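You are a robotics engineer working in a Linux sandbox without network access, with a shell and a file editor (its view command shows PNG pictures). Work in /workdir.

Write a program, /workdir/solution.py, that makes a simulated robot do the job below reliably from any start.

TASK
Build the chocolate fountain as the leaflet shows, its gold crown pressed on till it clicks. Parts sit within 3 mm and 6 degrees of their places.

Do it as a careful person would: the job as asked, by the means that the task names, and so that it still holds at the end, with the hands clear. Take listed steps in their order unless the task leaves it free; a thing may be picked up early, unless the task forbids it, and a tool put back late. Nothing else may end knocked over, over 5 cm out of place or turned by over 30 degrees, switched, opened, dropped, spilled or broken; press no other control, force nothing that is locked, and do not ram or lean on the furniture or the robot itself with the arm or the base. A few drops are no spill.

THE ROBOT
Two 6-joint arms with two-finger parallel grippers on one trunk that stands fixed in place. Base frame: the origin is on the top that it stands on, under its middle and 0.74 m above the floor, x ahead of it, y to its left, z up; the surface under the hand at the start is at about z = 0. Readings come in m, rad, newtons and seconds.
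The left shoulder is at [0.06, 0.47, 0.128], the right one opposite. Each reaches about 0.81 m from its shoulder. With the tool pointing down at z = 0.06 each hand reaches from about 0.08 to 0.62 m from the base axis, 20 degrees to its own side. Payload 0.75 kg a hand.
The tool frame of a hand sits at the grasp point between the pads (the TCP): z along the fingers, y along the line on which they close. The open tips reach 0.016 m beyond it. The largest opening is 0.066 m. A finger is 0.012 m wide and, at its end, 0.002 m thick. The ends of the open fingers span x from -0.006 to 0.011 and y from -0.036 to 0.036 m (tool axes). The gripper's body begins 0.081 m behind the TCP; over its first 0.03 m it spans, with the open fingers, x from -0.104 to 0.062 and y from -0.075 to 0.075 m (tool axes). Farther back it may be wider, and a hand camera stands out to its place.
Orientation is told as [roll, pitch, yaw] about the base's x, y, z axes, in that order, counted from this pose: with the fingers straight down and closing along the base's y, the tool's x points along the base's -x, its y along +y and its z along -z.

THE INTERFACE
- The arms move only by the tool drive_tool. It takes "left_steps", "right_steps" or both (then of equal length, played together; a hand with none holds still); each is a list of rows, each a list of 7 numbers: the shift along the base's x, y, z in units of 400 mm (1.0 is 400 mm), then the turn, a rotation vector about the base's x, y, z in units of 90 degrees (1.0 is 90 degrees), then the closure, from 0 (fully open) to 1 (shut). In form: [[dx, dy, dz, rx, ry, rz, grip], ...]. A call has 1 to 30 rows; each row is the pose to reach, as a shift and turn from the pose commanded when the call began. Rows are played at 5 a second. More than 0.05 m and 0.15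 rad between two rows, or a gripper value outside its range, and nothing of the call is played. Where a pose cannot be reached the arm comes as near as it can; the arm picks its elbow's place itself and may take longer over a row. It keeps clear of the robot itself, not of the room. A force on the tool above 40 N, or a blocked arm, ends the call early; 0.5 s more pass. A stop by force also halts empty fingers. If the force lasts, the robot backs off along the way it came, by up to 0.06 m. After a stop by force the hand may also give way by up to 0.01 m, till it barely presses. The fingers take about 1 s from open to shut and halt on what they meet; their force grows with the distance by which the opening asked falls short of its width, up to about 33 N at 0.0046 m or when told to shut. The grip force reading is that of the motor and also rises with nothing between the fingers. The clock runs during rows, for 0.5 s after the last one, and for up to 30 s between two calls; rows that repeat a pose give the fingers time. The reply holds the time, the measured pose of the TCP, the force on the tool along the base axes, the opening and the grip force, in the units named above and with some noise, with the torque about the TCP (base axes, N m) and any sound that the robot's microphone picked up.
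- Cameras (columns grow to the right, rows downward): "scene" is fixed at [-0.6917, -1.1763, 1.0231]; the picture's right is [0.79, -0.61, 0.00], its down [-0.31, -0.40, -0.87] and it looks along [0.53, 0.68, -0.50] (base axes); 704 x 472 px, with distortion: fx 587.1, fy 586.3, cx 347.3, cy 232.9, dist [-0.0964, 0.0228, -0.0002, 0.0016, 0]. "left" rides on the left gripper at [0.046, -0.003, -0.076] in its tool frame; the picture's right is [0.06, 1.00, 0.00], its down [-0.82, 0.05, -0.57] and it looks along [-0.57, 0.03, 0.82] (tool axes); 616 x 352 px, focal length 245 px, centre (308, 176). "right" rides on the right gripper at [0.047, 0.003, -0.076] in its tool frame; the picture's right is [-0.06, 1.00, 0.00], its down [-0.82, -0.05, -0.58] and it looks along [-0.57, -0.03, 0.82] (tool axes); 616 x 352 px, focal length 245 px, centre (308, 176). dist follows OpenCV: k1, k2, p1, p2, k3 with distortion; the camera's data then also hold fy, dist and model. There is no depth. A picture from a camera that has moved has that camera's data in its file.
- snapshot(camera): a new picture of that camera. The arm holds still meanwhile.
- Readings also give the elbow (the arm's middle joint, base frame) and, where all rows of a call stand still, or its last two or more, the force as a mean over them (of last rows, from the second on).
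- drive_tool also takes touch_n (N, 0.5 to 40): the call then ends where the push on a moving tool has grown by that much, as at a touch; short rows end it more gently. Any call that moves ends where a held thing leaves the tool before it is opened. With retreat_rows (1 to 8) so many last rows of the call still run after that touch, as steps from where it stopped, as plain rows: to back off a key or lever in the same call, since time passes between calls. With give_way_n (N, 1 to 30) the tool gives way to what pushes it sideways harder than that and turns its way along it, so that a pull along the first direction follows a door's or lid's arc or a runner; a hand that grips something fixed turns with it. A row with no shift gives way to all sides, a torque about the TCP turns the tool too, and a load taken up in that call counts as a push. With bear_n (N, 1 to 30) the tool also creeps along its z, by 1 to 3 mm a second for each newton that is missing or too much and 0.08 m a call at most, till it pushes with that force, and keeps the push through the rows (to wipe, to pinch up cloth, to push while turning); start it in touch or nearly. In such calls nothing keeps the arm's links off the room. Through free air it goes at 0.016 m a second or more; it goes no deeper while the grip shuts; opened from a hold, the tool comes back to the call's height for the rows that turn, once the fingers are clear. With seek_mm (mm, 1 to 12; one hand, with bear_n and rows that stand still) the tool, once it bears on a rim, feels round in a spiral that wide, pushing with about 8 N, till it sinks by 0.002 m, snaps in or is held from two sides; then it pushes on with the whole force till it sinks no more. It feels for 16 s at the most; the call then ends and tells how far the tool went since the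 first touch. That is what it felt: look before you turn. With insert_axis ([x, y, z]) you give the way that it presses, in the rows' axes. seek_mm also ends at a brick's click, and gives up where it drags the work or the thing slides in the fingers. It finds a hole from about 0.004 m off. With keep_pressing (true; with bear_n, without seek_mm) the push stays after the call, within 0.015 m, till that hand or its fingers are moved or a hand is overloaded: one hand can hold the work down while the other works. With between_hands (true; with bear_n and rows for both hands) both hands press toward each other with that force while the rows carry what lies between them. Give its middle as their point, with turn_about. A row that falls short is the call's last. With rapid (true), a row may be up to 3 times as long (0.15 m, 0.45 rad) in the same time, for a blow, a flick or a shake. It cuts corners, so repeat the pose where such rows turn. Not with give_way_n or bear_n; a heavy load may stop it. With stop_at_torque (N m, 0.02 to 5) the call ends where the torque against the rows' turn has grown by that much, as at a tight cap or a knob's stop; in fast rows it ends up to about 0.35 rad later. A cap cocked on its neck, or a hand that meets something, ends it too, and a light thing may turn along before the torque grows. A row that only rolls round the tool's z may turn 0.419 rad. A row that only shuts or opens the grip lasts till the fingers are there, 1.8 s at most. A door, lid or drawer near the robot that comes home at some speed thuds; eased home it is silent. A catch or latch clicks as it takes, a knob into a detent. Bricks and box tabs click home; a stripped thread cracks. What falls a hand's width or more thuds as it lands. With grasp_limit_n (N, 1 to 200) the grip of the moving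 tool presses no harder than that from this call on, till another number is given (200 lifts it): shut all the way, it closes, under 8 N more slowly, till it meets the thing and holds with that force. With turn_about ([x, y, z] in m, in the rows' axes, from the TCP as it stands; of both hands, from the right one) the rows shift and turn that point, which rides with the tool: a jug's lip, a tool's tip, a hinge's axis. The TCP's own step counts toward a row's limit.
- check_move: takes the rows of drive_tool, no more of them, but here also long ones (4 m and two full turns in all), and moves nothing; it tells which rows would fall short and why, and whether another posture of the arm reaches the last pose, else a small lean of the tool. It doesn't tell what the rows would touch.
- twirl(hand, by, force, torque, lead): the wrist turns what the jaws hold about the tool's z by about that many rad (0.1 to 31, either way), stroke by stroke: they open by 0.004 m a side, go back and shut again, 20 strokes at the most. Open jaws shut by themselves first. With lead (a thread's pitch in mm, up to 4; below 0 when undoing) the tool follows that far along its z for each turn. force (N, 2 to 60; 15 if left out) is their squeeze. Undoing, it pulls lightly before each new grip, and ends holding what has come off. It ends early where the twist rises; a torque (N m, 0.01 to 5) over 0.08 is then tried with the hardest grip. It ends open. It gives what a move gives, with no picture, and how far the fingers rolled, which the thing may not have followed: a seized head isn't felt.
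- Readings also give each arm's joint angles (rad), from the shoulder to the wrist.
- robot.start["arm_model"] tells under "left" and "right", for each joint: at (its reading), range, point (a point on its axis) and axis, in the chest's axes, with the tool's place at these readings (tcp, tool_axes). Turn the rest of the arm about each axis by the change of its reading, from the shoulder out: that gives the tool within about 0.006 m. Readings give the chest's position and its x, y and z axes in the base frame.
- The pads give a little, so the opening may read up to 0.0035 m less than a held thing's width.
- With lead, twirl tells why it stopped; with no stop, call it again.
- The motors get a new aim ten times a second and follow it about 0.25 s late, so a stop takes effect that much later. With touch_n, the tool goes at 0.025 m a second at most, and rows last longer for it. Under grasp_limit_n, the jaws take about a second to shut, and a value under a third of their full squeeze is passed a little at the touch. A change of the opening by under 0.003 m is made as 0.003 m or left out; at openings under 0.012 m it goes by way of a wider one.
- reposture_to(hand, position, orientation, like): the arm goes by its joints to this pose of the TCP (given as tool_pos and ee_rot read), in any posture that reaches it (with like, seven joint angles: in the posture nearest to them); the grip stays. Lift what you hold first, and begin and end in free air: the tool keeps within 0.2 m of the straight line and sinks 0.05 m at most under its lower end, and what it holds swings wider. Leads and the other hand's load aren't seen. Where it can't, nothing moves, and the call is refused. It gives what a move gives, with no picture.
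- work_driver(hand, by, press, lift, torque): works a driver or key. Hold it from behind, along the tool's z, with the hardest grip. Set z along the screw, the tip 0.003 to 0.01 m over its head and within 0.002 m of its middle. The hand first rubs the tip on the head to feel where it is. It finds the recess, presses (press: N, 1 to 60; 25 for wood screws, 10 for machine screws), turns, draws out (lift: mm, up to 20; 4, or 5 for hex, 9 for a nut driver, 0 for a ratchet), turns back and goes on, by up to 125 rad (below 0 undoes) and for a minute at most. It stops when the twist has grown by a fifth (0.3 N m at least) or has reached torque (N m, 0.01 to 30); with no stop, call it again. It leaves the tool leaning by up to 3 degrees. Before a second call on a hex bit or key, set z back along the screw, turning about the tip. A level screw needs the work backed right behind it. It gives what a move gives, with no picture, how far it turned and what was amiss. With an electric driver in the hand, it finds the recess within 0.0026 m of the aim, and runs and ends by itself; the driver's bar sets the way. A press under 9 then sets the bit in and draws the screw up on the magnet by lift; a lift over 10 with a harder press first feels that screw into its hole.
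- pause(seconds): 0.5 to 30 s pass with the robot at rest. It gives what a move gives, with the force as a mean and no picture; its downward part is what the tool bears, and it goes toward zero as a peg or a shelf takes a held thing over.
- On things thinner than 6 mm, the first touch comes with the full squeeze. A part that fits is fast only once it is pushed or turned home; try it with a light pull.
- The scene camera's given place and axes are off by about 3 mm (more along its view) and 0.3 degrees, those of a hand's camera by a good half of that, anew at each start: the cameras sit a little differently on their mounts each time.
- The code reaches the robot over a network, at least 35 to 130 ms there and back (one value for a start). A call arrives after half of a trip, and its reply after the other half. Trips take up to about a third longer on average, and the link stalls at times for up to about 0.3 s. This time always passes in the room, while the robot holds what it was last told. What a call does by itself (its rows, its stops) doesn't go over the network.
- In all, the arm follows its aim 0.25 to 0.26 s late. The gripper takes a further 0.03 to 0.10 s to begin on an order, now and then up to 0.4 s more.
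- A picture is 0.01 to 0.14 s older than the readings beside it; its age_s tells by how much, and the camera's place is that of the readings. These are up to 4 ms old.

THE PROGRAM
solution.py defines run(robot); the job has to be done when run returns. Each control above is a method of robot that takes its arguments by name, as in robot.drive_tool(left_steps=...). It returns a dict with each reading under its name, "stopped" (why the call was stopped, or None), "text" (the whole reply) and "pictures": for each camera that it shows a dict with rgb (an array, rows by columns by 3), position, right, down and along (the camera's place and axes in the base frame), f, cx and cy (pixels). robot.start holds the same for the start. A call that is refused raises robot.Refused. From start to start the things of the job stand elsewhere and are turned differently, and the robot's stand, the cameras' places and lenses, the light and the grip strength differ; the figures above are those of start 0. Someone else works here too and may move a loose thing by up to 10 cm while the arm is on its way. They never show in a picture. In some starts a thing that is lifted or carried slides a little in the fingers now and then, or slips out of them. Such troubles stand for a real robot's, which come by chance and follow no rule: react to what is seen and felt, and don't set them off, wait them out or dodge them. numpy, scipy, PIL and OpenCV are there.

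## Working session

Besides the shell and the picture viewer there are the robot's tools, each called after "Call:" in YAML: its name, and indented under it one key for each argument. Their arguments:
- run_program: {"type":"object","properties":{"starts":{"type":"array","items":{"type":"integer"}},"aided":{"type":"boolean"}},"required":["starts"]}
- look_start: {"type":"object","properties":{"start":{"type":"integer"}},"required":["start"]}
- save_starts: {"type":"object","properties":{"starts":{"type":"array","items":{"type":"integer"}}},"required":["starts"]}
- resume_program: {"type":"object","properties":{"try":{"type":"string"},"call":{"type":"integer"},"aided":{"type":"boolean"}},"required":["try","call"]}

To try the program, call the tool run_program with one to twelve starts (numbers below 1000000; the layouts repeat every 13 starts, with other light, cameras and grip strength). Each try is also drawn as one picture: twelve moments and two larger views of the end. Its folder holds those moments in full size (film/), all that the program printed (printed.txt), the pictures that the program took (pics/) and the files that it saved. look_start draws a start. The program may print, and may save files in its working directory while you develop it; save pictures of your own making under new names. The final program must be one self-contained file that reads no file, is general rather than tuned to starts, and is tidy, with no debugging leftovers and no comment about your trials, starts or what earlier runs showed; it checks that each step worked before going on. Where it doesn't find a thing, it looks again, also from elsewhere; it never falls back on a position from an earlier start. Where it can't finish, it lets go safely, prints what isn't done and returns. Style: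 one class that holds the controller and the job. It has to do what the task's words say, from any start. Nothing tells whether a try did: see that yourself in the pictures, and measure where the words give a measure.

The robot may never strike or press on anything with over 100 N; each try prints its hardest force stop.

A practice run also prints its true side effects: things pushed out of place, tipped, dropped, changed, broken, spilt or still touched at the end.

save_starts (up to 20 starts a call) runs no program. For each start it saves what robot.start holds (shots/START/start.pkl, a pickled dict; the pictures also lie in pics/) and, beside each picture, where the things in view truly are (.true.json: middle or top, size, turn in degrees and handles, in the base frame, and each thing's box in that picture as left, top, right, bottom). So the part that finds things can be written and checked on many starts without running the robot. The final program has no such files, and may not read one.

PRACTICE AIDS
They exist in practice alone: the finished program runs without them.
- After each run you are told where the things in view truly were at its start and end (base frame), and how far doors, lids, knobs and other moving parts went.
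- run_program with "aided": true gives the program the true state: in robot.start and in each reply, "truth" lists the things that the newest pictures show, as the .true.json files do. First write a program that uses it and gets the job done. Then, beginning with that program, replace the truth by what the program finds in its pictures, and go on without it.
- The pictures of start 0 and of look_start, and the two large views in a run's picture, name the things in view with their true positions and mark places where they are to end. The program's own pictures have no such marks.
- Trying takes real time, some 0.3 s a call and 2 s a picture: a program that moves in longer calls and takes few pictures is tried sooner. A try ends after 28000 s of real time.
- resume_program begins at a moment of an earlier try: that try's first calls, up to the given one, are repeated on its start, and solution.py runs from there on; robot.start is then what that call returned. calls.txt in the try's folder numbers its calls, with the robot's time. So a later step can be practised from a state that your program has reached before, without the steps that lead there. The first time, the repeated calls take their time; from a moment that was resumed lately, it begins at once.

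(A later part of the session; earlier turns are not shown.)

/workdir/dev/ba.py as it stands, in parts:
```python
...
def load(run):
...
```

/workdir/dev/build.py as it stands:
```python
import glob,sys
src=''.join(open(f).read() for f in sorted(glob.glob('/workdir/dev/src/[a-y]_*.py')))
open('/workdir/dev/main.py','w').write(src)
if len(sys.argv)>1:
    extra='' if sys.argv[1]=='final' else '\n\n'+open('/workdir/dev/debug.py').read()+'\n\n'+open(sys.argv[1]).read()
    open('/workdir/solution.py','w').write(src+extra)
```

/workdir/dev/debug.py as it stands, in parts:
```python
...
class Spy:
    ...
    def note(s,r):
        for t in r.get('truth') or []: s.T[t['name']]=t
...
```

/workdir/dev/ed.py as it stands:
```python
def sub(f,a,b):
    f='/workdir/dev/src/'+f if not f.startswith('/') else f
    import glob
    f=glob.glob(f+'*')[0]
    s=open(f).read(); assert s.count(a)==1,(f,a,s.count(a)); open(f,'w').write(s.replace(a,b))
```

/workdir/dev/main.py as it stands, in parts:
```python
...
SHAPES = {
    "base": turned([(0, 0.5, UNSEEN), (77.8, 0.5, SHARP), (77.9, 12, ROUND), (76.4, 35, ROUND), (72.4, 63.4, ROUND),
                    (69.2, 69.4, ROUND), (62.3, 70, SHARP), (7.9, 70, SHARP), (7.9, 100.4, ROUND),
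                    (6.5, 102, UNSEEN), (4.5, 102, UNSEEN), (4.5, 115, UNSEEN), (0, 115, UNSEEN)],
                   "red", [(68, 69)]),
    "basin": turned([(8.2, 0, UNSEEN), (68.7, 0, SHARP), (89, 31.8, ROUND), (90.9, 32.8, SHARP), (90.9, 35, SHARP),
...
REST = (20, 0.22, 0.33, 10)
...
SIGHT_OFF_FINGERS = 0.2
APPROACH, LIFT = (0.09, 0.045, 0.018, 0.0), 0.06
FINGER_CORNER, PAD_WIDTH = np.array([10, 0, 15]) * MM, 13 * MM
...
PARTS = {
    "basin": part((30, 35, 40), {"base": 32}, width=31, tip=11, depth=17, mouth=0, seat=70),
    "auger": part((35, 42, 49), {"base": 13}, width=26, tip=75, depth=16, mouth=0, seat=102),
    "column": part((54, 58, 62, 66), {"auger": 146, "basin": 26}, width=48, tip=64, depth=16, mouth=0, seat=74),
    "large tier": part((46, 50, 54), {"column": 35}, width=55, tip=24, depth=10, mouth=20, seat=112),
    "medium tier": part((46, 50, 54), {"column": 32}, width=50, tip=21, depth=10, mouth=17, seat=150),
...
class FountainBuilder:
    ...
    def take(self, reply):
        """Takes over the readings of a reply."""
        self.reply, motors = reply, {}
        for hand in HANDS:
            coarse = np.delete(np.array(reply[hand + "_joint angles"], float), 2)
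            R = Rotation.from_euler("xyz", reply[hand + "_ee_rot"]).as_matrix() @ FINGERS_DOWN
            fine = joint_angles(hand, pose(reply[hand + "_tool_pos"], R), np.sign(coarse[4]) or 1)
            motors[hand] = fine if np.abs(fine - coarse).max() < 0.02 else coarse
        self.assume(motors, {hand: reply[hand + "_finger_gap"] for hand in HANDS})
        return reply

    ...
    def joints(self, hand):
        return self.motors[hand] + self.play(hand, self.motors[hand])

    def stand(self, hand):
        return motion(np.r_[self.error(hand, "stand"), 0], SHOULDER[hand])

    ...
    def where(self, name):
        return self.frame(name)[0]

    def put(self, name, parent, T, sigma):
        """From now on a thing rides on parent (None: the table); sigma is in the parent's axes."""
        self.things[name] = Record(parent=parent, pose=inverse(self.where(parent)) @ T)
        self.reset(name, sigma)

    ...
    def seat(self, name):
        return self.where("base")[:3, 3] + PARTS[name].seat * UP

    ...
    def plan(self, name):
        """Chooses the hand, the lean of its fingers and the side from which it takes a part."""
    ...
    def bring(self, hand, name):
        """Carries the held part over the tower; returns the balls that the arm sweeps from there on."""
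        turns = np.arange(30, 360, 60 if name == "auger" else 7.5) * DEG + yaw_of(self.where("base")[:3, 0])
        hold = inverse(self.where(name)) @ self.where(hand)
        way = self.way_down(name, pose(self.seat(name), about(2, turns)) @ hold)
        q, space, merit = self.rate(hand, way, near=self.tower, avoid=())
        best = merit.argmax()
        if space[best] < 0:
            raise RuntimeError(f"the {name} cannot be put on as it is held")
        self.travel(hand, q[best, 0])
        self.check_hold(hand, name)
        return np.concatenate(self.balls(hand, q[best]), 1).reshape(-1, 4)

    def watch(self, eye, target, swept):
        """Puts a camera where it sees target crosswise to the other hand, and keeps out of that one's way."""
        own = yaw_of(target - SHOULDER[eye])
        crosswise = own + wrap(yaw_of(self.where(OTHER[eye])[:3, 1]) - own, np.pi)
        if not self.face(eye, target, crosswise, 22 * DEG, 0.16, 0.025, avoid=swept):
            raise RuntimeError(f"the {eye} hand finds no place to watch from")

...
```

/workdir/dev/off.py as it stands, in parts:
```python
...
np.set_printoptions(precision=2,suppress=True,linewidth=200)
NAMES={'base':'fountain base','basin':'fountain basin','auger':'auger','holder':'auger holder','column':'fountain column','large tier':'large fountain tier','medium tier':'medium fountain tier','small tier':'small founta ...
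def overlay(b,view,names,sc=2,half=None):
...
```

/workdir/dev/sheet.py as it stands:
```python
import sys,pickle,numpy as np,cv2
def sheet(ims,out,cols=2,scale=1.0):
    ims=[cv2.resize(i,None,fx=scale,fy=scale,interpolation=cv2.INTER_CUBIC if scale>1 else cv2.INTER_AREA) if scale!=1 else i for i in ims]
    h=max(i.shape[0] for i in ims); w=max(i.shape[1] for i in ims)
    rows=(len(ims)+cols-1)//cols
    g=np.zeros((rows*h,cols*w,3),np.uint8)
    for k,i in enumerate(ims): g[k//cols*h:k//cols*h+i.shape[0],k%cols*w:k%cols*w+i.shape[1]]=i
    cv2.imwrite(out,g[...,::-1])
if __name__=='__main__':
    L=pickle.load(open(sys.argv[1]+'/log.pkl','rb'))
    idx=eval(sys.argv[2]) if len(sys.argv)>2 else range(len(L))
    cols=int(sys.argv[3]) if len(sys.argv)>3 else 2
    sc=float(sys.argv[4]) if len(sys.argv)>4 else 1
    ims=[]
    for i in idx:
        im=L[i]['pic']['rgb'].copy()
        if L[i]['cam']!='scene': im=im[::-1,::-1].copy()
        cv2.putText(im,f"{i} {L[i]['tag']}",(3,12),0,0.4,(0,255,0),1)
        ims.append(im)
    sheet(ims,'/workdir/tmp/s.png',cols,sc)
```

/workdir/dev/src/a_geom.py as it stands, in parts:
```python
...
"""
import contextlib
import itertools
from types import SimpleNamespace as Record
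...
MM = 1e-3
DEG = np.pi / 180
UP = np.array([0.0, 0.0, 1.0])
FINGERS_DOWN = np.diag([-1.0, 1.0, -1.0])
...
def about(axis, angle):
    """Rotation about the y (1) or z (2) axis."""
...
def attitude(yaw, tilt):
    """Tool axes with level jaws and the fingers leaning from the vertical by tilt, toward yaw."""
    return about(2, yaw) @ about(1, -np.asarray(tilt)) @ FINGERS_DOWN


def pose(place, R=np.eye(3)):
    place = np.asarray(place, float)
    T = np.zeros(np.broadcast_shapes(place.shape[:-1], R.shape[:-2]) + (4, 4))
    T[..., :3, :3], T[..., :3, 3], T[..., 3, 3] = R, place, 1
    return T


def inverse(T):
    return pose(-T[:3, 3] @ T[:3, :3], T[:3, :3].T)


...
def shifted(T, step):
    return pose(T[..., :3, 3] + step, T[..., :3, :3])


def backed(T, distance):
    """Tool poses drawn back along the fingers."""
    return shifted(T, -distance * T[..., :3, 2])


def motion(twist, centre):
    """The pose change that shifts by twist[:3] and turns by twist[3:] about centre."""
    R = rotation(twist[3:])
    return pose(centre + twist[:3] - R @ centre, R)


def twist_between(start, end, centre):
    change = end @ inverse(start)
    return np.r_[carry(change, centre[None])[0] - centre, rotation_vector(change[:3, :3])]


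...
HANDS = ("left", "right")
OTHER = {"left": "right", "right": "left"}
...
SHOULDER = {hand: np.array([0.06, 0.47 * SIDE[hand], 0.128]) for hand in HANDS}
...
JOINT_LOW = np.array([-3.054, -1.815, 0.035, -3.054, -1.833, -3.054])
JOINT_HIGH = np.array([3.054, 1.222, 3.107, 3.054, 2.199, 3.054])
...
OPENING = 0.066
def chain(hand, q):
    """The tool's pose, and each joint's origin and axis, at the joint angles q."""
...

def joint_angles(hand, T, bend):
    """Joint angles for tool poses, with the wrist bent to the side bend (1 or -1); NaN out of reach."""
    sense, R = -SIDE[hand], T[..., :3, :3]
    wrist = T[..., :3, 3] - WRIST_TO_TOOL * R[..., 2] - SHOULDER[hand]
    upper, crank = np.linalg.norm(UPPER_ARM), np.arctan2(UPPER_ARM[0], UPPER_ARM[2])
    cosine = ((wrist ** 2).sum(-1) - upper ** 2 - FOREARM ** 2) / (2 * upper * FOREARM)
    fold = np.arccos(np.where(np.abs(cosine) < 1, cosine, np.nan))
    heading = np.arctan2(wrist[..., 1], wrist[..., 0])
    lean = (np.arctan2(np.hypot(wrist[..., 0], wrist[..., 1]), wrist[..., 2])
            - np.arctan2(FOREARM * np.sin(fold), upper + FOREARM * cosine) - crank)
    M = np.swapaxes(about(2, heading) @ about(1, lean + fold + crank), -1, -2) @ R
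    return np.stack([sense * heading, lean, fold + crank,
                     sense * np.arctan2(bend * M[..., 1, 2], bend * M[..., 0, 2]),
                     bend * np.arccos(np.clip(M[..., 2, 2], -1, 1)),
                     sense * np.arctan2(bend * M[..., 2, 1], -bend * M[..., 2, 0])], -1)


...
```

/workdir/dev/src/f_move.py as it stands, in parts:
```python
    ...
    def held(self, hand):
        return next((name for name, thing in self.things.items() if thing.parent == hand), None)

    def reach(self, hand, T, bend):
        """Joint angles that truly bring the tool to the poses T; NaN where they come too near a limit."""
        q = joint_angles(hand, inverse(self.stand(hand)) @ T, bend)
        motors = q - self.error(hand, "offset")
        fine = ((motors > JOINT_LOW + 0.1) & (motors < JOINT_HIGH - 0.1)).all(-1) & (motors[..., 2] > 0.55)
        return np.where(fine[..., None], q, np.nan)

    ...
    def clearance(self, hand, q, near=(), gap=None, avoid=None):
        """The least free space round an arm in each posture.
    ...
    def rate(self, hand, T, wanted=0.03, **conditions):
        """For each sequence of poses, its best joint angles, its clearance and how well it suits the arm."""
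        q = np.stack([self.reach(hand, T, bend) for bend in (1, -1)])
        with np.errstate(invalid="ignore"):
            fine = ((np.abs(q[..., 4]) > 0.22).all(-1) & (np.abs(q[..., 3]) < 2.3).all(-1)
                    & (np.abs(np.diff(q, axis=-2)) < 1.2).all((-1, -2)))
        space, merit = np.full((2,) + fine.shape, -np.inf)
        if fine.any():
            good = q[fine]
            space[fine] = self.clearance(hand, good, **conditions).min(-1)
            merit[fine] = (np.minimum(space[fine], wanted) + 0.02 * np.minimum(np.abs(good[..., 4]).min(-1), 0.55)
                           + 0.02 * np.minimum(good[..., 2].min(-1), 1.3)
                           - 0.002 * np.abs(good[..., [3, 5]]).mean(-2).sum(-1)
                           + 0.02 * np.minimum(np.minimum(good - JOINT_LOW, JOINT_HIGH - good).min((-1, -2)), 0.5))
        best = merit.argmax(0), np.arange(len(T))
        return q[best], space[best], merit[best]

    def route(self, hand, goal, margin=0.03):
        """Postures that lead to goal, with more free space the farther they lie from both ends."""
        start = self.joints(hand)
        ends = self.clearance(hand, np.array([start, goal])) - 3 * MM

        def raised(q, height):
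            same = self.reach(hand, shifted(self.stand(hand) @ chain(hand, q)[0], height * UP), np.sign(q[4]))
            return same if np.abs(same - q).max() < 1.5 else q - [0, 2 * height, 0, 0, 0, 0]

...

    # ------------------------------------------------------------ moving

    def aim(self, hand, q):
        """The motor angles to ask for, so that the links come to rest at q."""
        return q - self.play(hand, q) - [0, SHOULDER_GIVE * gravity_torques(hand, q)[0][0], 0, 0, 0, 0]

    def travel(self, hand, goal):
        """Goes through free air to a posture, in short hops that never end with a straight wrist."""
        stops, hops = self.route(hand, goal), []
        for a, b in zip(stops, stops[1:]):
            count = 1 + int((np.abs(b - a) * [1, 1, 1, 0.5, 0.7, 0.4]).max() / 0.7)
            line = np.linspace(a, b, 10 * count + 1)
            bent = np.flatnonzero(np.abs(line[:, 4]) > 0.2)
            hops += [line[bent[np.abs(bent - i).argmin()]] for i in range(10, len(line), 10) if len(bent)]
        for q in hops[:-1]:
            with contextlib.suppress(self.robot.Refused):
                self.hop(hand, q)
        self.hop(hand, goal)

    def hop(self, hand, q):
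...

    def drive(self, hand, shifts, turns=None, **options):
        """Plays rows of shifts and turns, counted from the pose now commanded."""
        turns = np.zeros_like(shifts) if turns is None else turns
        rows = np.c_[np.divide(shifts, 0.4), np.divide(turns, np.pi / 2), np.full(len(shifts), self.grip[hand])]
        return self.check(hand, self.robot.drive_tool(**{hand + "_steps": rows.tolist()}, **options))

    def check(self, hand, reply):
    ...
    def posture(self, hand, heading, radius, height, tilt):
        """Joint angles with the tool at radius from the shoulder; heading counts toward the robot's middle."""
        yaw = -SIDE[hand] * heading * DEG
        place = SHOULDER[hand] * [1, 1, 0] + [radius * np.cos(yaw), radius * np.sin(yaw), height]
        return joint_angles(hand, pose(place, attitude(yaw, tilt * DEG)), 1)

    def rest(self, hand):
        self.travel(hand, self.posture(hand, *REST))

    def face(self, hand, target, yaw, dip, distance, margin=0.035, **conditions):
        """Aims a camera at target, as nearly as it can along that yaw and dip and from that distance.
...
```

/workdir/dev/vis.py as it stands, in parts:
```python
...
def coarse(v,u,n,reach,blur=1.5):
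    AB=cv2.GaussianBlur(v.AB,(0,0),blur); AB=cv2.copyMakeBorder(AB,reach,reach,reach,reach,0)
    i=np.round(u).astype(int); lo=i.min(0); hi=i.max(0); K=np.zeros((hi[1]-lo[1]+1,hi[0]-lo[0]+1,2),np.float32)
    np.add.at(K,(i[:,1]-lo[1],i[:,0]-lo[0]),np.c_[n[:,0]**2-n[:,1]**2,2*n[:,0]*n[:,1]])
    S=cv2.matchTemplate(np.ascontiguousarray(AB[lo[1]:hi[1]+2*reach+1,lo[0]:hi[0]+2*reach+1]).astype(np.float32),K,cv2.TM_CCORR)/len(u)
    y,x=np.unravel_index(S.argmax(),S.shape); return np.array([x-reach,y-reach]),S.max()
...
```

```bash
cd /workdir && python3 - <<'E'
import sys; sys.path.insert(0,'dev')
from ed import sub
sub('a_','''def joint_angles(hand, T, bend):
    """Joint angles for tool poses, with the wrist bent to the side bend (1 or -1); NaN out of reach."""''','''def joint_angles(hand, T):
    """Joint angles for tool poses, the wrist always bent to the same side; NaN out of reach."""''')
sub('a_','''                     sense * np.arctan2(bend * M[..., 1, 2], bend * M[..., 0, 2]),
                     bend * np.arccos(np.clip(M[..., 2, 2], -1, 1)),
                     sense * np.arctan2(bend * M[..., 2, 1], -bend * M[..., 2, 0])], -1)''','''                     sense * np.arctan2(M[..., 1, 2], M[..., 0, 2]), np.arccos(np.clip(M[..., 2, 2], -1, 1)),
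                     sense * np.arctan2(M[..., 2, 1], -M[..., 2, 0])], -1)''')
sub('e_',''', R), np.sign(coarse[4]) or 1)''',''', R))''')
sub('f_','def reach(self, hand, T, bend):','def reach(self, hand, T):')
sub('f_','@ T, bend)\n        motors','@ T)\n        motors')
sub('f_','''        """For each sequence of poses, its best joint angles, its clearance and how well it suits the arm."""
        q = np.stack([self.reach(hand, T, bend) for bend in (1, -1)])
        with np.errstate(invalid="ignore"):
            fine = ((np.abs(q[..., 4]) > 0.22).all(-1) & (np.abs(q[..., 3]) < 2.3).all(-1)
                    & (np.abs(np.diff(q, axis=-2)) < 1.2).all((-1, -2)))
''','''        """For each sequence of poses, its joint angles, its clearance and how well it suits the arm."""
        q = self.reach(hand, T)
        with np.errstate(invalid="ignore"):
            fine = (q[..., 4] > 0.22).all(-1) & (np.abs(np.diff(q, axis=-2)) < 1.2).all((-1, -2))
''')
sub('f_','np.minimum(np.abs(good[..., 4]).min(-1), 0.55)','np.minimum(good[..., 4].min(-1), 0.55)')
sub('f_','''        best = merit.argmax(0), np.arange(len(T))
        return q[best], space[best], merit[best]
''','''        return q, space, merit
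''')
sub('f_','attitude(yaw, tilt * DEG)), 1)','attitude(yaw, tilt * DEG)))')
s=open('dev/src/f_move.py').read()
a=s.index('    def route('); b=s.index('    # ------------------------------------------------------------ moving')
s=s[:a]+'''    def routes(self, hand, start, goal):
        """Yields lists of postures that lead from start to goal, the plainest first."""
        def tool(q):
            return self.stand(hand) @ chain(hand, q)[0]

        def raised(q, height):
            same = self.reach(hand, shifted(tool(q), height * UP))
            return same if np.abs(same - q).max() < 1.5 else q - [0, 2 * height, 0, 0, 0, 0]

        def straight(a, b):
            twist = twist_between(tool(a), tool(b), tool(a)[:3, 3])
            return [self.reach(hand, motion(share * twist, tool(a)[:3, 3]) @ tool(a)) for share in (0.25, 0.5, 0.75)]

        for height in (0, 0.06, 0.13, 0.2, 0.28):
            a, b = raised(start, height), raised(goal, height)
            for vias in ([a], [b], [a, b]) if height else ([],):
                yield [start, *vias, goal]
            yield [start, a, *straight(a, goal), goal]
            yield [start, a, *straight(a, b), b, goal]
        random = np.random.default_rng(0)
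        for size in np.linspace(0.1, 0.5, 80):
            a, b = (raised(q, random.uniform(0, 0.2)) for q in (start, goal))
            via = (a + b) / 2 + size * random.normal([0, -0.7, 0, 0, 0, 0], 1)
            via[4] = max(via[4], 0.25)
            yield [start, a, np.clip(via, JOINT_LOW + 0.3, JOINT_HIGH - 0.3), b, goal]

    def route(self, hand, goal, margin=0.03):
        """A route with more free space the farther it lies from both ends, on which a load stays nearly upright."""
        start, best = self.joints(hand), (-0.4 * margin, None)
        ends, up = self.clearance(hand, np.array([start, goal])) - 3 * MM, chain(hand, start)[0][2, :3]
        for stops in self.routes(hand, start, goal):
            if np.isfinite(stops).all():
                q = np.vstack([np.linspace(a, b, 2 + int(np.abs(b - a).max() / 0.04)) for a, b in zip(stops, stops[1:])])
                T = chain(hand, q)[0]
                way = np.r_[0, np.linalg.norm(np.diff(T[:, :3, 3], axis=0), axis=1).cumsum()]
                needed = np.minimum(margin, np.minimum(ends[0] + 0.1 * way, ends[1] + 0.1 * (way[-1] - way)))
                slack = (self.clearance(hand, q) - needed).min()
                if self.held(hand):
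                    slack = min(slack, 0.02 * ((T[:, 2, :3] @ up).min() - np.cos(LOAD_SWAY)))
                if slack >= 0:
                    return stops
                best = max(best, (slack, stops), key=lambda option: option[0])
        if best[1] is None:
            raise RuntimeError(f"the {hand} arm has no free way")
        return best[1]

'''+s[b:]
a=s.index('    def travel('); b=s.index('    def drive(')
s=s[:a]+'''    def travel(self, hand, goal):
        """Goes through free air to a posture, in hops so short that the arm keeps to the route."""
        stops = self.route(hand, goal)
        for a, b in zip(stops, stops[1:]):
            count = int(np.ceil((np.abs(b - a) * [1, 1, 1, 0.5, 0.7, 0.4]).max() / 0.7 - 1e-6))
            for q in np.linspace(a, b, count + 1)[1:]:
                motors = self.aim(hand, q)
                T = chain(hand, motors)[0]
                self.check(hand, self.robot.reposture_to(
                    hand=hand, position=T[:3, 3].tolist(), like=np.insert(motors, 2, 0).tolist(),
                    orientation=Rotation.from_matrix(T[:3, :3] @ FINGERS_DOWN).as_euler("xyz").tolist()))

'''+s[b:]
open('dev/src/f_move.py','w').write(s)
sub('a_','import contextlib\n','')
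sub('d_','APPROACH, LIFT = (0.09, 0.045, 0.018, 0.0), 0.06','APPROACH, LIFT, LOAD_SWAY = (0.09, 0.045, 0.018, 0.0), 0.06, 20 * DEG')
sub('i_','''        best = merit.argmax()
        if space[best] < 0:''','''        best = (merit - 0.002 * np.nan_to_num(np.abs(q[:, 0] - self.joints(hand))[:, 3:].sum(1))).argmax()
        if space[best] < 0:''')
E
python3 dev/build.py
cat > dev/dry.py <<'E'
# planning only: arms teleport, things are where the truth says
import sys; sys.path.insert(0,'/workdir/dev')
from off import *
import json
class Dry(FountainBuilder):
    def __init__(s,start):
        st=pickle.load(open(f'/workdir/shots/{start}/start.pkl','rb')); super().__init__(Record(start=st)); s.note=[]
        T={}
        for f in glob.glob(f'/workdir/shots/{start}/pics/*.true.json')+glob.glob(f'/workdir/shots/{start}/*.true.json'):
            d=json.load(open(f))
            for t in (d if isinstance(d,list) else d['things']): T[t['name']]=t
        s.T=T
        for n in SHAPES:
            if n!='auger': s.put(n,None,pose(np.r_[T[NAMES[n]]['centre'][:2],0]),np.zeros(6))
        s.put('auger','holder',shifted(s.where('holder'),SHAPES['holder'].height*UP),np.zeros(6))
        t=T['fountain leaflet']; s.leaflet=pose(np.r_[t['centre'][:2],0],about(2,(t['yaw']+90)*DEG)); s.floor=0
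        for h in HANDS: s.motors[h]=s.posture(h,*REST)
    def allowed(s,hand,q,margin):
        T=chain(hand,q)[0]; return np.linalg.norm((T[:3,3]-SHOULDER[hand])[:2])>0.125+margin
    def travel(s,hand,goal):
        stops=s.route(hand,goal)
        q=np.vstack([np.linspace(a,b,12) for a,b in zip(stops,stops[1:])]); T=chain(hand,q)[0]
        sway=np.arccos(np.clip(T[:,2,:3]@T[0,2,:3],-1,1)).max()/DEG
        s.note.append(f"{len(stops)}s z{T[:,2,3].max()*1e3:.0f} c{s.clearance(hand,q).min()*1e3:.0f}"+(f" SWAY{sway:.0f}" if s.held(hand) else ''))
        s.motors={**s.motors,hand:goal}
    def check_hold(s,*a): pass
    def jump(s,hand,T): s.motors={**s.motors,hand:joint_angles(hand,T)}
def dry(start):
    b=Dry(start)
    for name,spec in PARTS.items():
        b.note=[]; t=time.process_time(); p=None
        try:
            p=b.plan(name); h=p.hand; b.rest(OTHER[h]); b.gap={**b.gap,h:OPENING}
            if not b.face(h,b.where(name)[:3,3],p.yaw,55*DEG,0.3): b.note.append('NOFACE')
            b.travel(h,p.q[0]); b.motors={**b.motors,h:p.q[2]}; b.gap={**b.gap,h:spec.width}
            b.put(name,h,b.where(name),np.zeros(6)); b.motors={**b.motors,h:p.q[3]}
            swept=b.bring(h,name); hold=inverse(b.where(name))@b.where(h)
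            for onto,gate in spec.gates:
                b.watch(OTHER[h],b.seat(name)+(gate+spec.mouth)*UP,swept)
                b.jump(h,pose(b.seat(name)+gate*UP,b.where(name)[:3,:3])@hold)
            b.jump(h,pose(b.seat(name),b.where(name)[:3,:3])@hold); q=b.motors[h]
            b.put(name,'base',b.where(name),np.zeros(6)); b.tower.append(name); b.gap={**b.gap,h:spec.width+0.014}; b.jump(h,backed(b.where(h),0.07))
            print(start,f'{name:12}{h:6}t{p.tilt/DEG:.0f} sp{p.space*1e3:3.0f} r{np.linalg.norm((chain(h,p.q[2])[0][:3,3]-SHOULDER[h])[:2])*1e3:.0f}',(p.q[2]/DEG).round().astype(int),(q/DEG).round().astype(int),'|'.join(b.note),f'{time.process_time()-t:.1f}s')
        except RuntimeError as e:
            print(start,name,'FAIL',e,b.note)
            b.put(name,'base',pose(b.seat(name)),np.zeros(6)); b.tower.append(name)
            for h in HANDS: b.motors[h]=b.posture(h,*REST)
    for h in HANDS: b.rest(h)
if __name__=='__main__':
    for s in eval(sys.argv[1]): dry(s)
E
ls shots/0 shots/0/pics; (OMP_NUM_THREADS=1 python3 dev/dry.py "range(0,7)" > tmp/d0.txt 2>&1 & OMP_NUM_THREADS=1 python3 dev/dry.py "range(7,13)" > tmp/d1.txt 2>&1; wait); cat tmp/d0.txt tmp/d1.txt | cut -c1-230
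```

```text
shots/0:
pics
start.pkl

shots/0/pics:
000_left.json
000_left.png
000_left.true.json
000_right.json
000_right.png
000_right.true.json
000_scene.json
000_scene.png
000_scene.true.json
0 basin       left  t30 sp 53 r364 [ 49   5 132 -47  31  88] [57 26 83 -3 41  6] 2s z330 c77|2s z330 c71|2s z181 c53|3s z239 c32 SWAY2|6s z330 c48 1.8s
0 auger       left  t42 sp 33 r145 [  -6  -16  141   25   90 -149] [ 59  17  84 -15  39  23] 2s z330 c72|2s z201 c43|2s z201 c53|6s z243 c33 SWAY3|2s z330 c47 0.7s
0 column      left  t62 sp 59 r272 [109  11 131 -53  83 146] [ 67  19 100 -82  32 100] 2s z330 c64|6s z307 c37|2s z181 c49|7s z422 c36 SWAY1|2s z330 c46|2s z274 c34 1.2s
0 large tier  right t54 sp 34 r367 [  29   27  108   49   79 -138] [ 46  19  96  61  33 -79] 6s z330 c33|2s z180 c33|2s z180 c65|4s z459 c32 SWAY15|6s z330 c41 0.7s
0 medium tier right t46 sp 44 r251 [   2    8  134   43   70 -145] [ 52  15  90  21  32 -28] 2s z330 c41|2s z194 c36|2s z180 c70|4s z381 c37 SWAY19|2s z330 c35 0.6s
0 small tier  right t42 sp 30 r520 [ 25  25 104  60  31 -90] [55 15 82  5 42 -8] 2s z330 c51|2s z237 c33|2s z180 c63|4s z457 c50 SWAY15|2s z330 c35 0.6s
0 crown       left  t50 sp 30 r476 [  82   18  123 -108   23  129] [55 11 85  7 34 -9] 2s z330 c44|2s z276 c69|2s z181 c41|7s z373 c34 SWAY1|2s z330 c41 0.6s
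0 guide       right t50 sp 36 r462 [   5   35   91   51   75 -124] [55 10 83  7 36 -9] 2s z330 c45|2s z283 c44|2s z180 c76|3s z379 c33 SWAY19|2s z330 c49|2s z302 c43 0.7s
1 basin       left  t30 sp 58 r296 [ 74  -4 144 -50  34 100] [57 26 83 -3 41  6] 2s z330 c77|2s z330 c77|2s z181 c62|3s z182 c32 SWAY4|2s z330 c35 0.7s
1 auger       left  t42 sp 31 r180 [ -15  -24  147   39   79 -128] [ 53  17  84  15  39 -23] 2s z330 c72|2s z203 c34|2s z201 c53|2s z243 c34 SWAY15|2s z330 c39 0.5s
1 column      left  t66 sp 53 r350 [ 33  21 118 -61  83 141] [ 67  19 102 -93  34 111] 2s z330 c39|2s z247 c35|2s z181 c48|3s z421 c36 SWAY16|2s z330 c48|2s z274 c35 1.4s
1 large tier  right t54 sp 34 r315 [  30   22  117   45   80 -145] [ 46  19  96  61  33 -79] 6s z330 c34|2s z180 c35|2s z180 c65|4s z459 c57 SWAY15|6s z330 c40 0.7s
1 medium tier right t46 sp 44 r257 [ 40  11 130 -40  73 146] [ 60  15  90 -20  32  28] 2s z330 c40|2s z194 c36|2s z180 c70|7s z381 c54 SWAY3|2s z330 c36 0.9s
1 small tier  right t46 sp 33 r501 [  22   37   85   50   69 -114] [55 13 86  6 35 -9] 2s z330 c51|3s z297 c33|2s z180 c72|4s z456 c37 SWAY15|2s z330 c36 0.7s
1 crown       right t50 sp 30 r455 [   2   36   91   50   76 -126] [55 11 85  7 34 -9] 2s z330 c51|2s z269 c33|2s z180 c62|3s z373 c37 SWAY20|2s z330 c42 0.5s
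1 guide       right t50 sp 36 r414 [ 18  33  93 -44  83 133] [58 10 83 -7 36  8] 2s z330 c53|6s z295 c37|2s z180 c76|7s z379 c34 SWAY3|2s z330 c51|2s z293 c36 1.0s
2 basin       right t30 sp 40 r568 [ 76  32  88  13  32 -23] [ 49  12 105   3  33  -6] 2s z330 c77|2s z330 c41|2s z180 c37|3s z239 c32 SWAY0|2s z330 c34 0.7s
2 auger       left  t49 sp 50 r222 [100 -19 148 -51  72 126] [ 69  38  53 -36  54  52] 2s z330 c43|2s z204 c41|2s z200 c55|2s z244 c31 SWAY8|2s z330 c36 0.9s
2 column      left  t66 sp 53 r322 [ 53  19 121 -58  85 144] [ 70  33  79 -80  29  93] 2s z330 c47|6s z240 c35|2s z180 c49|3s z437 c36 SWAY19|2s z330 c29|2s z266 c33 1.3s
2 large tier  right t46 sp 47 r206 [ -15   -3  149   48   65 -145] [ 36  10 103  51  49 -84] 6s z330 c35|2s z180 c34|2s z180 c69|4s z384 c46 SWAY7|2s z330 c34 0.5s
2 medium tier right t46 sp 44 r436 [  7  35  89 -42  81 128] [ 64   9  98 -48  54  79] 2s z330 c67|2s z202 c31|2s z180 c70|3s z381 c51 SWAY6|2s z330 c35 0.7s
2 small tier  right t42 sp 44 r412 [ 34  11 128 -73  32 111] [ 51   0 102  -7  37  10] 2s z330 c50|4s z297 c33|2s z180 c59|3s z378 c31 SWAY3|2s z330 c35 0.5s
2 crown       right t42 sp 31 r342 [ 97  12 128 -55  55 128] [51 -1 96 -6 43  9] 2s z330 c48|2s z273 c39|2s z180 c31|4s z374 c37 SWAY12|2s z330 c35 0.5s
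2 guide       right t42 sp 40 r644 [29 41 75  2 22 -2] [ 46  -1  94  13  47 -20] 2s z330 c48|4s z363 c37|2s z163 c50|3s z380 c34 SWAY0|2s z330 c38|2s z276 c35 0.4s
3 basin       left  t30 sp 58 r343 [ 33   3 135  48  34 -95] [ 59  21  92  26  46 -53] 2s z330 c77|2s z330 c77|2s z180 c62|3s z179 c31 SWAY0|6s z330 c34 0.8s
3 auger       left  t35 sp 39 r220 [ 71 -47 156   4  36  -6] [ 71  12  88 -19  50  34] 2s z330 c34|2s z234 c48|2s z200 c48|2s z255 c34 SWAY1|2s z330 c44 0.8s
3 column      left  t54 sp 33 r318 [ 22  10 126 -54  74 136] [ 77  11 106 -65  34  87] 2s z330 c62|3s z312 c37|2s z180 c45|5s z498 c26 SWAY20|2s z330 c43|2s z274 c35 2.3s
3 large tier  right t46 sp 46 r326 [  38   22  110   35   82 -143] [ 57  11 103  45  34 -64] 6s z330 c30|6s z180 c31|2s z180 c69|4s z448 c33 SWAY15|6s z330 c33 1.0s
3 medium tier right t46 sp 32 r185 [ 73  -3 151 -44  66 149] [ 75   9  97 -41  42  62] 2s z330 c36|2s z202 c31|2s z180 c57|4s z381 c35 SWAY12|2s z330 c53 0.7s
3 small tier  right t42 sp 47 r439 [  27   16  120   66   37 -108] [65  5 95  3 38 -4] 2s z330 c67|3s z297 c33|2s z180 c73|7s z378 c32 SWAY0|6s z330 c35 0.7s
3 crown       right t42 sp 43 r429 [  -5   14  124   72   32 -110] [ 62   6  89  12  45 -18] 2s z330 c48|2s z273 c38|2s z180 c66|3s z374 c37 SWAY2|2s z330 c33 0.7s
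3 guide       right t42 sp 49 r496 [ 11  23 108  61  35 -97] [ 57   8  83  26  55 -41] 2s z330 c38|2s z303 c36|2s z180 c76|3s z380 c34 SWAY2|2s z330 c36|2s z294 c39 0.6s
4 basin       left  t30 sp 55 r270 [ 35  -9 150  51  32 -98] [ 57  14 102   2  34  -4] 2s z330 c77|2s z330 c64|2s z180 c55|4s z239 c32 SWAY4|6s z330 c31 1.0s
4 auger       left  t35 sp 51 r239 [  5 -41 154   2  32  -4] [ 63   8  93 -20  48  35] 2s z330 c31|2s z218 c38|2s z200 c48|4s z309 c34 SWAY1|2s z330 c44 0.8s
4 column      left  t54 sp 35 r372 [   7   19  112   53   77 -131] [ 47   7 112  68  30 -87] 2s z330 c64|3s z312 c33|2s z180 c36|3s z423 c36 SWAY12|2s z330 c44|6s z266 c31 0.9s
4 large tier  right t46 sp 30 r417 [  57   21  113   57   59 -122] [ 57  21  87  34  34 -48] 2s z330 c30|2s z180 c34|2s z180 c57|4s z466 c39 SWAY15|6s z330 c48 1.2s
4 medium tier right t46 sp 44 r248 [  40    8  135   43   69 -145] [ 62  18  86   8  31 -11] 2s z330 c55|2s z202 c31|2s z180 c70|7s z381 c46 SWAY2|2s z330 c44 0.8s
4 small tier  right t50 sp 34 r597 [ 29  40  82  63  44 -96] [ 61  15  85   9  30 -12] 2s z330 c64|6s z237 c31|2s z163 c71|7s z377 c34 SWAY0|2s z330 c35 0.8s
4 crown       right t50 sp 30 r395 [  32   32   97   43   83 -137] [ 61  15  80   8  36 -10] 2s z330 c54|2s z265 c39|2s z180 c62|7s z373 c37 SWAY2|2s z330 c41 0.6s
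4 guide       right t50 sp 36 r214 [ 40   0 151 -55  63 149] [64 14 78 -5 38  7] 2s z330 c52|2s z295 c44|2s z180 c57|7s z379 c34 SWAY3|2s z330 c48|2s z302 c45 0.9s
5 basin       left  t35 sp 39 r441 [ 53  17 116 -52  36  93] [60 32 74 -7 39 12] 2s z330 c77|2s z330 c57|2s z180 c39|3s z239 c32 SWAY3|6s z330 c47 1.0s
5 auger       left  t49 sp 65 r291 [  -4  -19  148   66   48 -109] [ 50  27  71  41  49 -59] 2s z330 c72|3s z233 c40|2s z200 c53|2s z245 c34 SWAY1|2s z330 c35 0.5s
5 column      right t54 sp 33 r598 [ 68  31  91  71  31 -93] [ 42  13 103  65  36 -86] 2s z330 c31|2s z180 c44|6s z180 c42|3s z423 c36 SWAY3|2s z330 c36|2s z266 c34 0.7s
5 large tier  right t46 sp 47 r318 [  26   20  114   37   79 -143] [ 45  12 102  42  32 -59] 2s z330 c34|2s z196 c32|2s z180 c69|4s z450 c42 SWAY15|6s z330 c43 1.0s
5 medium tier right t46 sp 29 r163 [ -17    9  133   15   82 -168] [ 48   8 100  28  31 -38] 2s z330 c43|2s z202 c31|2s z180 c61|7s z381 c33 SWAY2|2s z330 c35 0.7s
5 small tier  right t42 sp 47 r425 [  -5   13  125   71   33 -109] [ 46   9  89  27  46 -42] 2s z330 c55|2s z237 c33|2s z180 c73|3s z378 c48 SWAY3|6s z330 c34 0.5s
5 crown       right t42 sp 43 r467 [  21   20  114   64   37 -104] [53  7 87 -1 44  1] 2s z330 c51|2s z273 c43|2s z180 c66|7s z374 c33 SWAY0|2s z330 c31 0.7s
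5 guide       right t42 sp 46 r618 [ 27  39  78  42  33 -63] [53  6 85 -1 47  1] 2s z330 c54|3s z363 c38|2s z180 c70|4s z380 c34 SWAY2|2s z330 c37|2s z302 c48 0.5s
6 basin       right t30 sp 39 r582 [ 77  35  83  12  33 -21] [ 49  12 105   3  33  -6] 2s z330 c77|2s z330 c48|2s z163 c38|3s z239 c32 SWAY0|2s z330 c34 0.7s
6 auger       left  t49 sp 52 r230 [  10  -20  149   54   69 -123] [ 57  32  63  21  40 -29] 2s z330 c43|2s z201 c33|2s z201 c54|2s z242 c34 SWAY12|2s z330 c35 0.7s
6 column      left  t66 sp 53 r349 [ 51  22 116 -59  85 141] [ 70  33  79 -80  29  93] 2s z330 c48|2s z240 c38|2s z181 c49|3s z437 c36 SWAY18|2s z330 c47|2s z275 c34 1.4s
6 large tier  right t46 sp 35 r293 [  58   16  122   39   75 -143] [ 36  10 103  51  49 -84] 6s z330 c35|2s z180 c33|2s z180 c35|7s z384 c32 SWAY1|2s z330 c35 0.5s
6 medium tier right t46 sp 44 r356 [ 10  26 105 -38  81 139] [ 64   9  98 -48  54  79] 2s z330 c67|2s z202 c31|2s z180 c70|3s z381 c42 SWAY9|2s z330 c50 0.7s
6 small tier  right t42 sp 41 r438 [  13   16  120   67   36 -108] [ 48   0 102   4  37  -7] 2s z330 c68|6s z297 c33|2s z180 c70|4s z448 c45 SWAY5|2s z330 c35 0.6s
6 crown       right t42 sp 43 r449 [  -2   16  120   70   31 -106] [ 41   2  92  28  52 -45] 2s z330 c48|2s z273 c33|2s z180 c66|3s z374 c37 SWAY3|2s z330 c52 0.4s
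6 guide       right t42 sp 49 r224 [ 69   4 139 -38  68 146] [ 61   5  87 -33  61  56] 2s z330 c52|6s z303 c42|2s z180 c76|7s z380 c34 SWAY1|2s z332 c37|2s z302 c44 0.7s
7 basin       left  t30 sp 58 r370 [ 58   6 130 -47  32  88] [57 26 83 -3 41  6] 2s z330 c77|2s z330 c77|2s z181 c62|4s z239 c32 SWAY3|6s z330 c45 1.8s
7 auger       left  t42 sp 36 r191 [ 63 -24 147 -41  76 125] [ 59  17  84 -15  39  23] 2s z330 c72|2s z203 c45|2s z201 c53|3s z243 c34 SWAY13|2s z330 c47 0.6s
7 column      left  t66 sp 53 r336 [ 43  20 120 -60  84 142] [ 67  19 102 -93  34 111] 2s z330 c64|6s z247 c33|2s z181 c48|3s z421 c32 SWAY17|2s z330 c48|2s z274 c34 1.1s
7 large tier  right t54 sp 33 r370 [  28   27  107   48   80 -138] [ 46  19  96  61  33 -79] 6s z330 c34|2s z180 c32|2s z180 c65|4s z459 c31 SWAY15|6s z330 c40 0.7s
7 medium tier right t46 sp 44 r201 [  36   -2  149   46   65 -147] [ 52  15  90  21  32 -28] 2s z330 c40|2s z197 c36|2s z180 c68|7s z381 c50 SWAY1|2s z330 c34 0.7s
7 small tier  right t50 sp 34 r546 [  12   32   97   70   42 -107] [ 55  11  90   8  29 -11] 2s z330 c50|6s z237 c32|2s z180 c58|7s z377 c37 SWAY0|2s z330 c42 0.6s
7 crown       right t50 sp 30 r462 [  17   37   88   50   77 -125] [55 11 85  7 34 -9] 2s z330 c54|2s z265 c32|2s z180 c62|4s z373 c34 SWAY19|2s z330 c41 0.5s
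7 guide       right t50 sp 36 r523 [ 29  40  80 -54  70 114] [58 10 83 -7 36  8] 2s z330 c52|6s z295 c33|2s z180 c60|3s z379 c34 SWAY15|2s z330 c50|2s z294 c35 0.7s
Traceback (most recent call last):
  File "/workdir/dev/dry.py", line 50, in <module>
    for s in eval(sys.argv[1]): dry(s)
                                ~~~^^^
  File "/workdir/dev/dry.py", line 29, in dry
    b=Dry(start)
  File "/workdir/dev/dry.py", line 14, in __init__
    if n!='auger': s.put(n,None,pose(np.r_[T[NAMES[n]]['centre'][:2],0]),np.zeros(6))
                                           ~^^^^^^^^^^
KeyError: 'large fountain tier'
```

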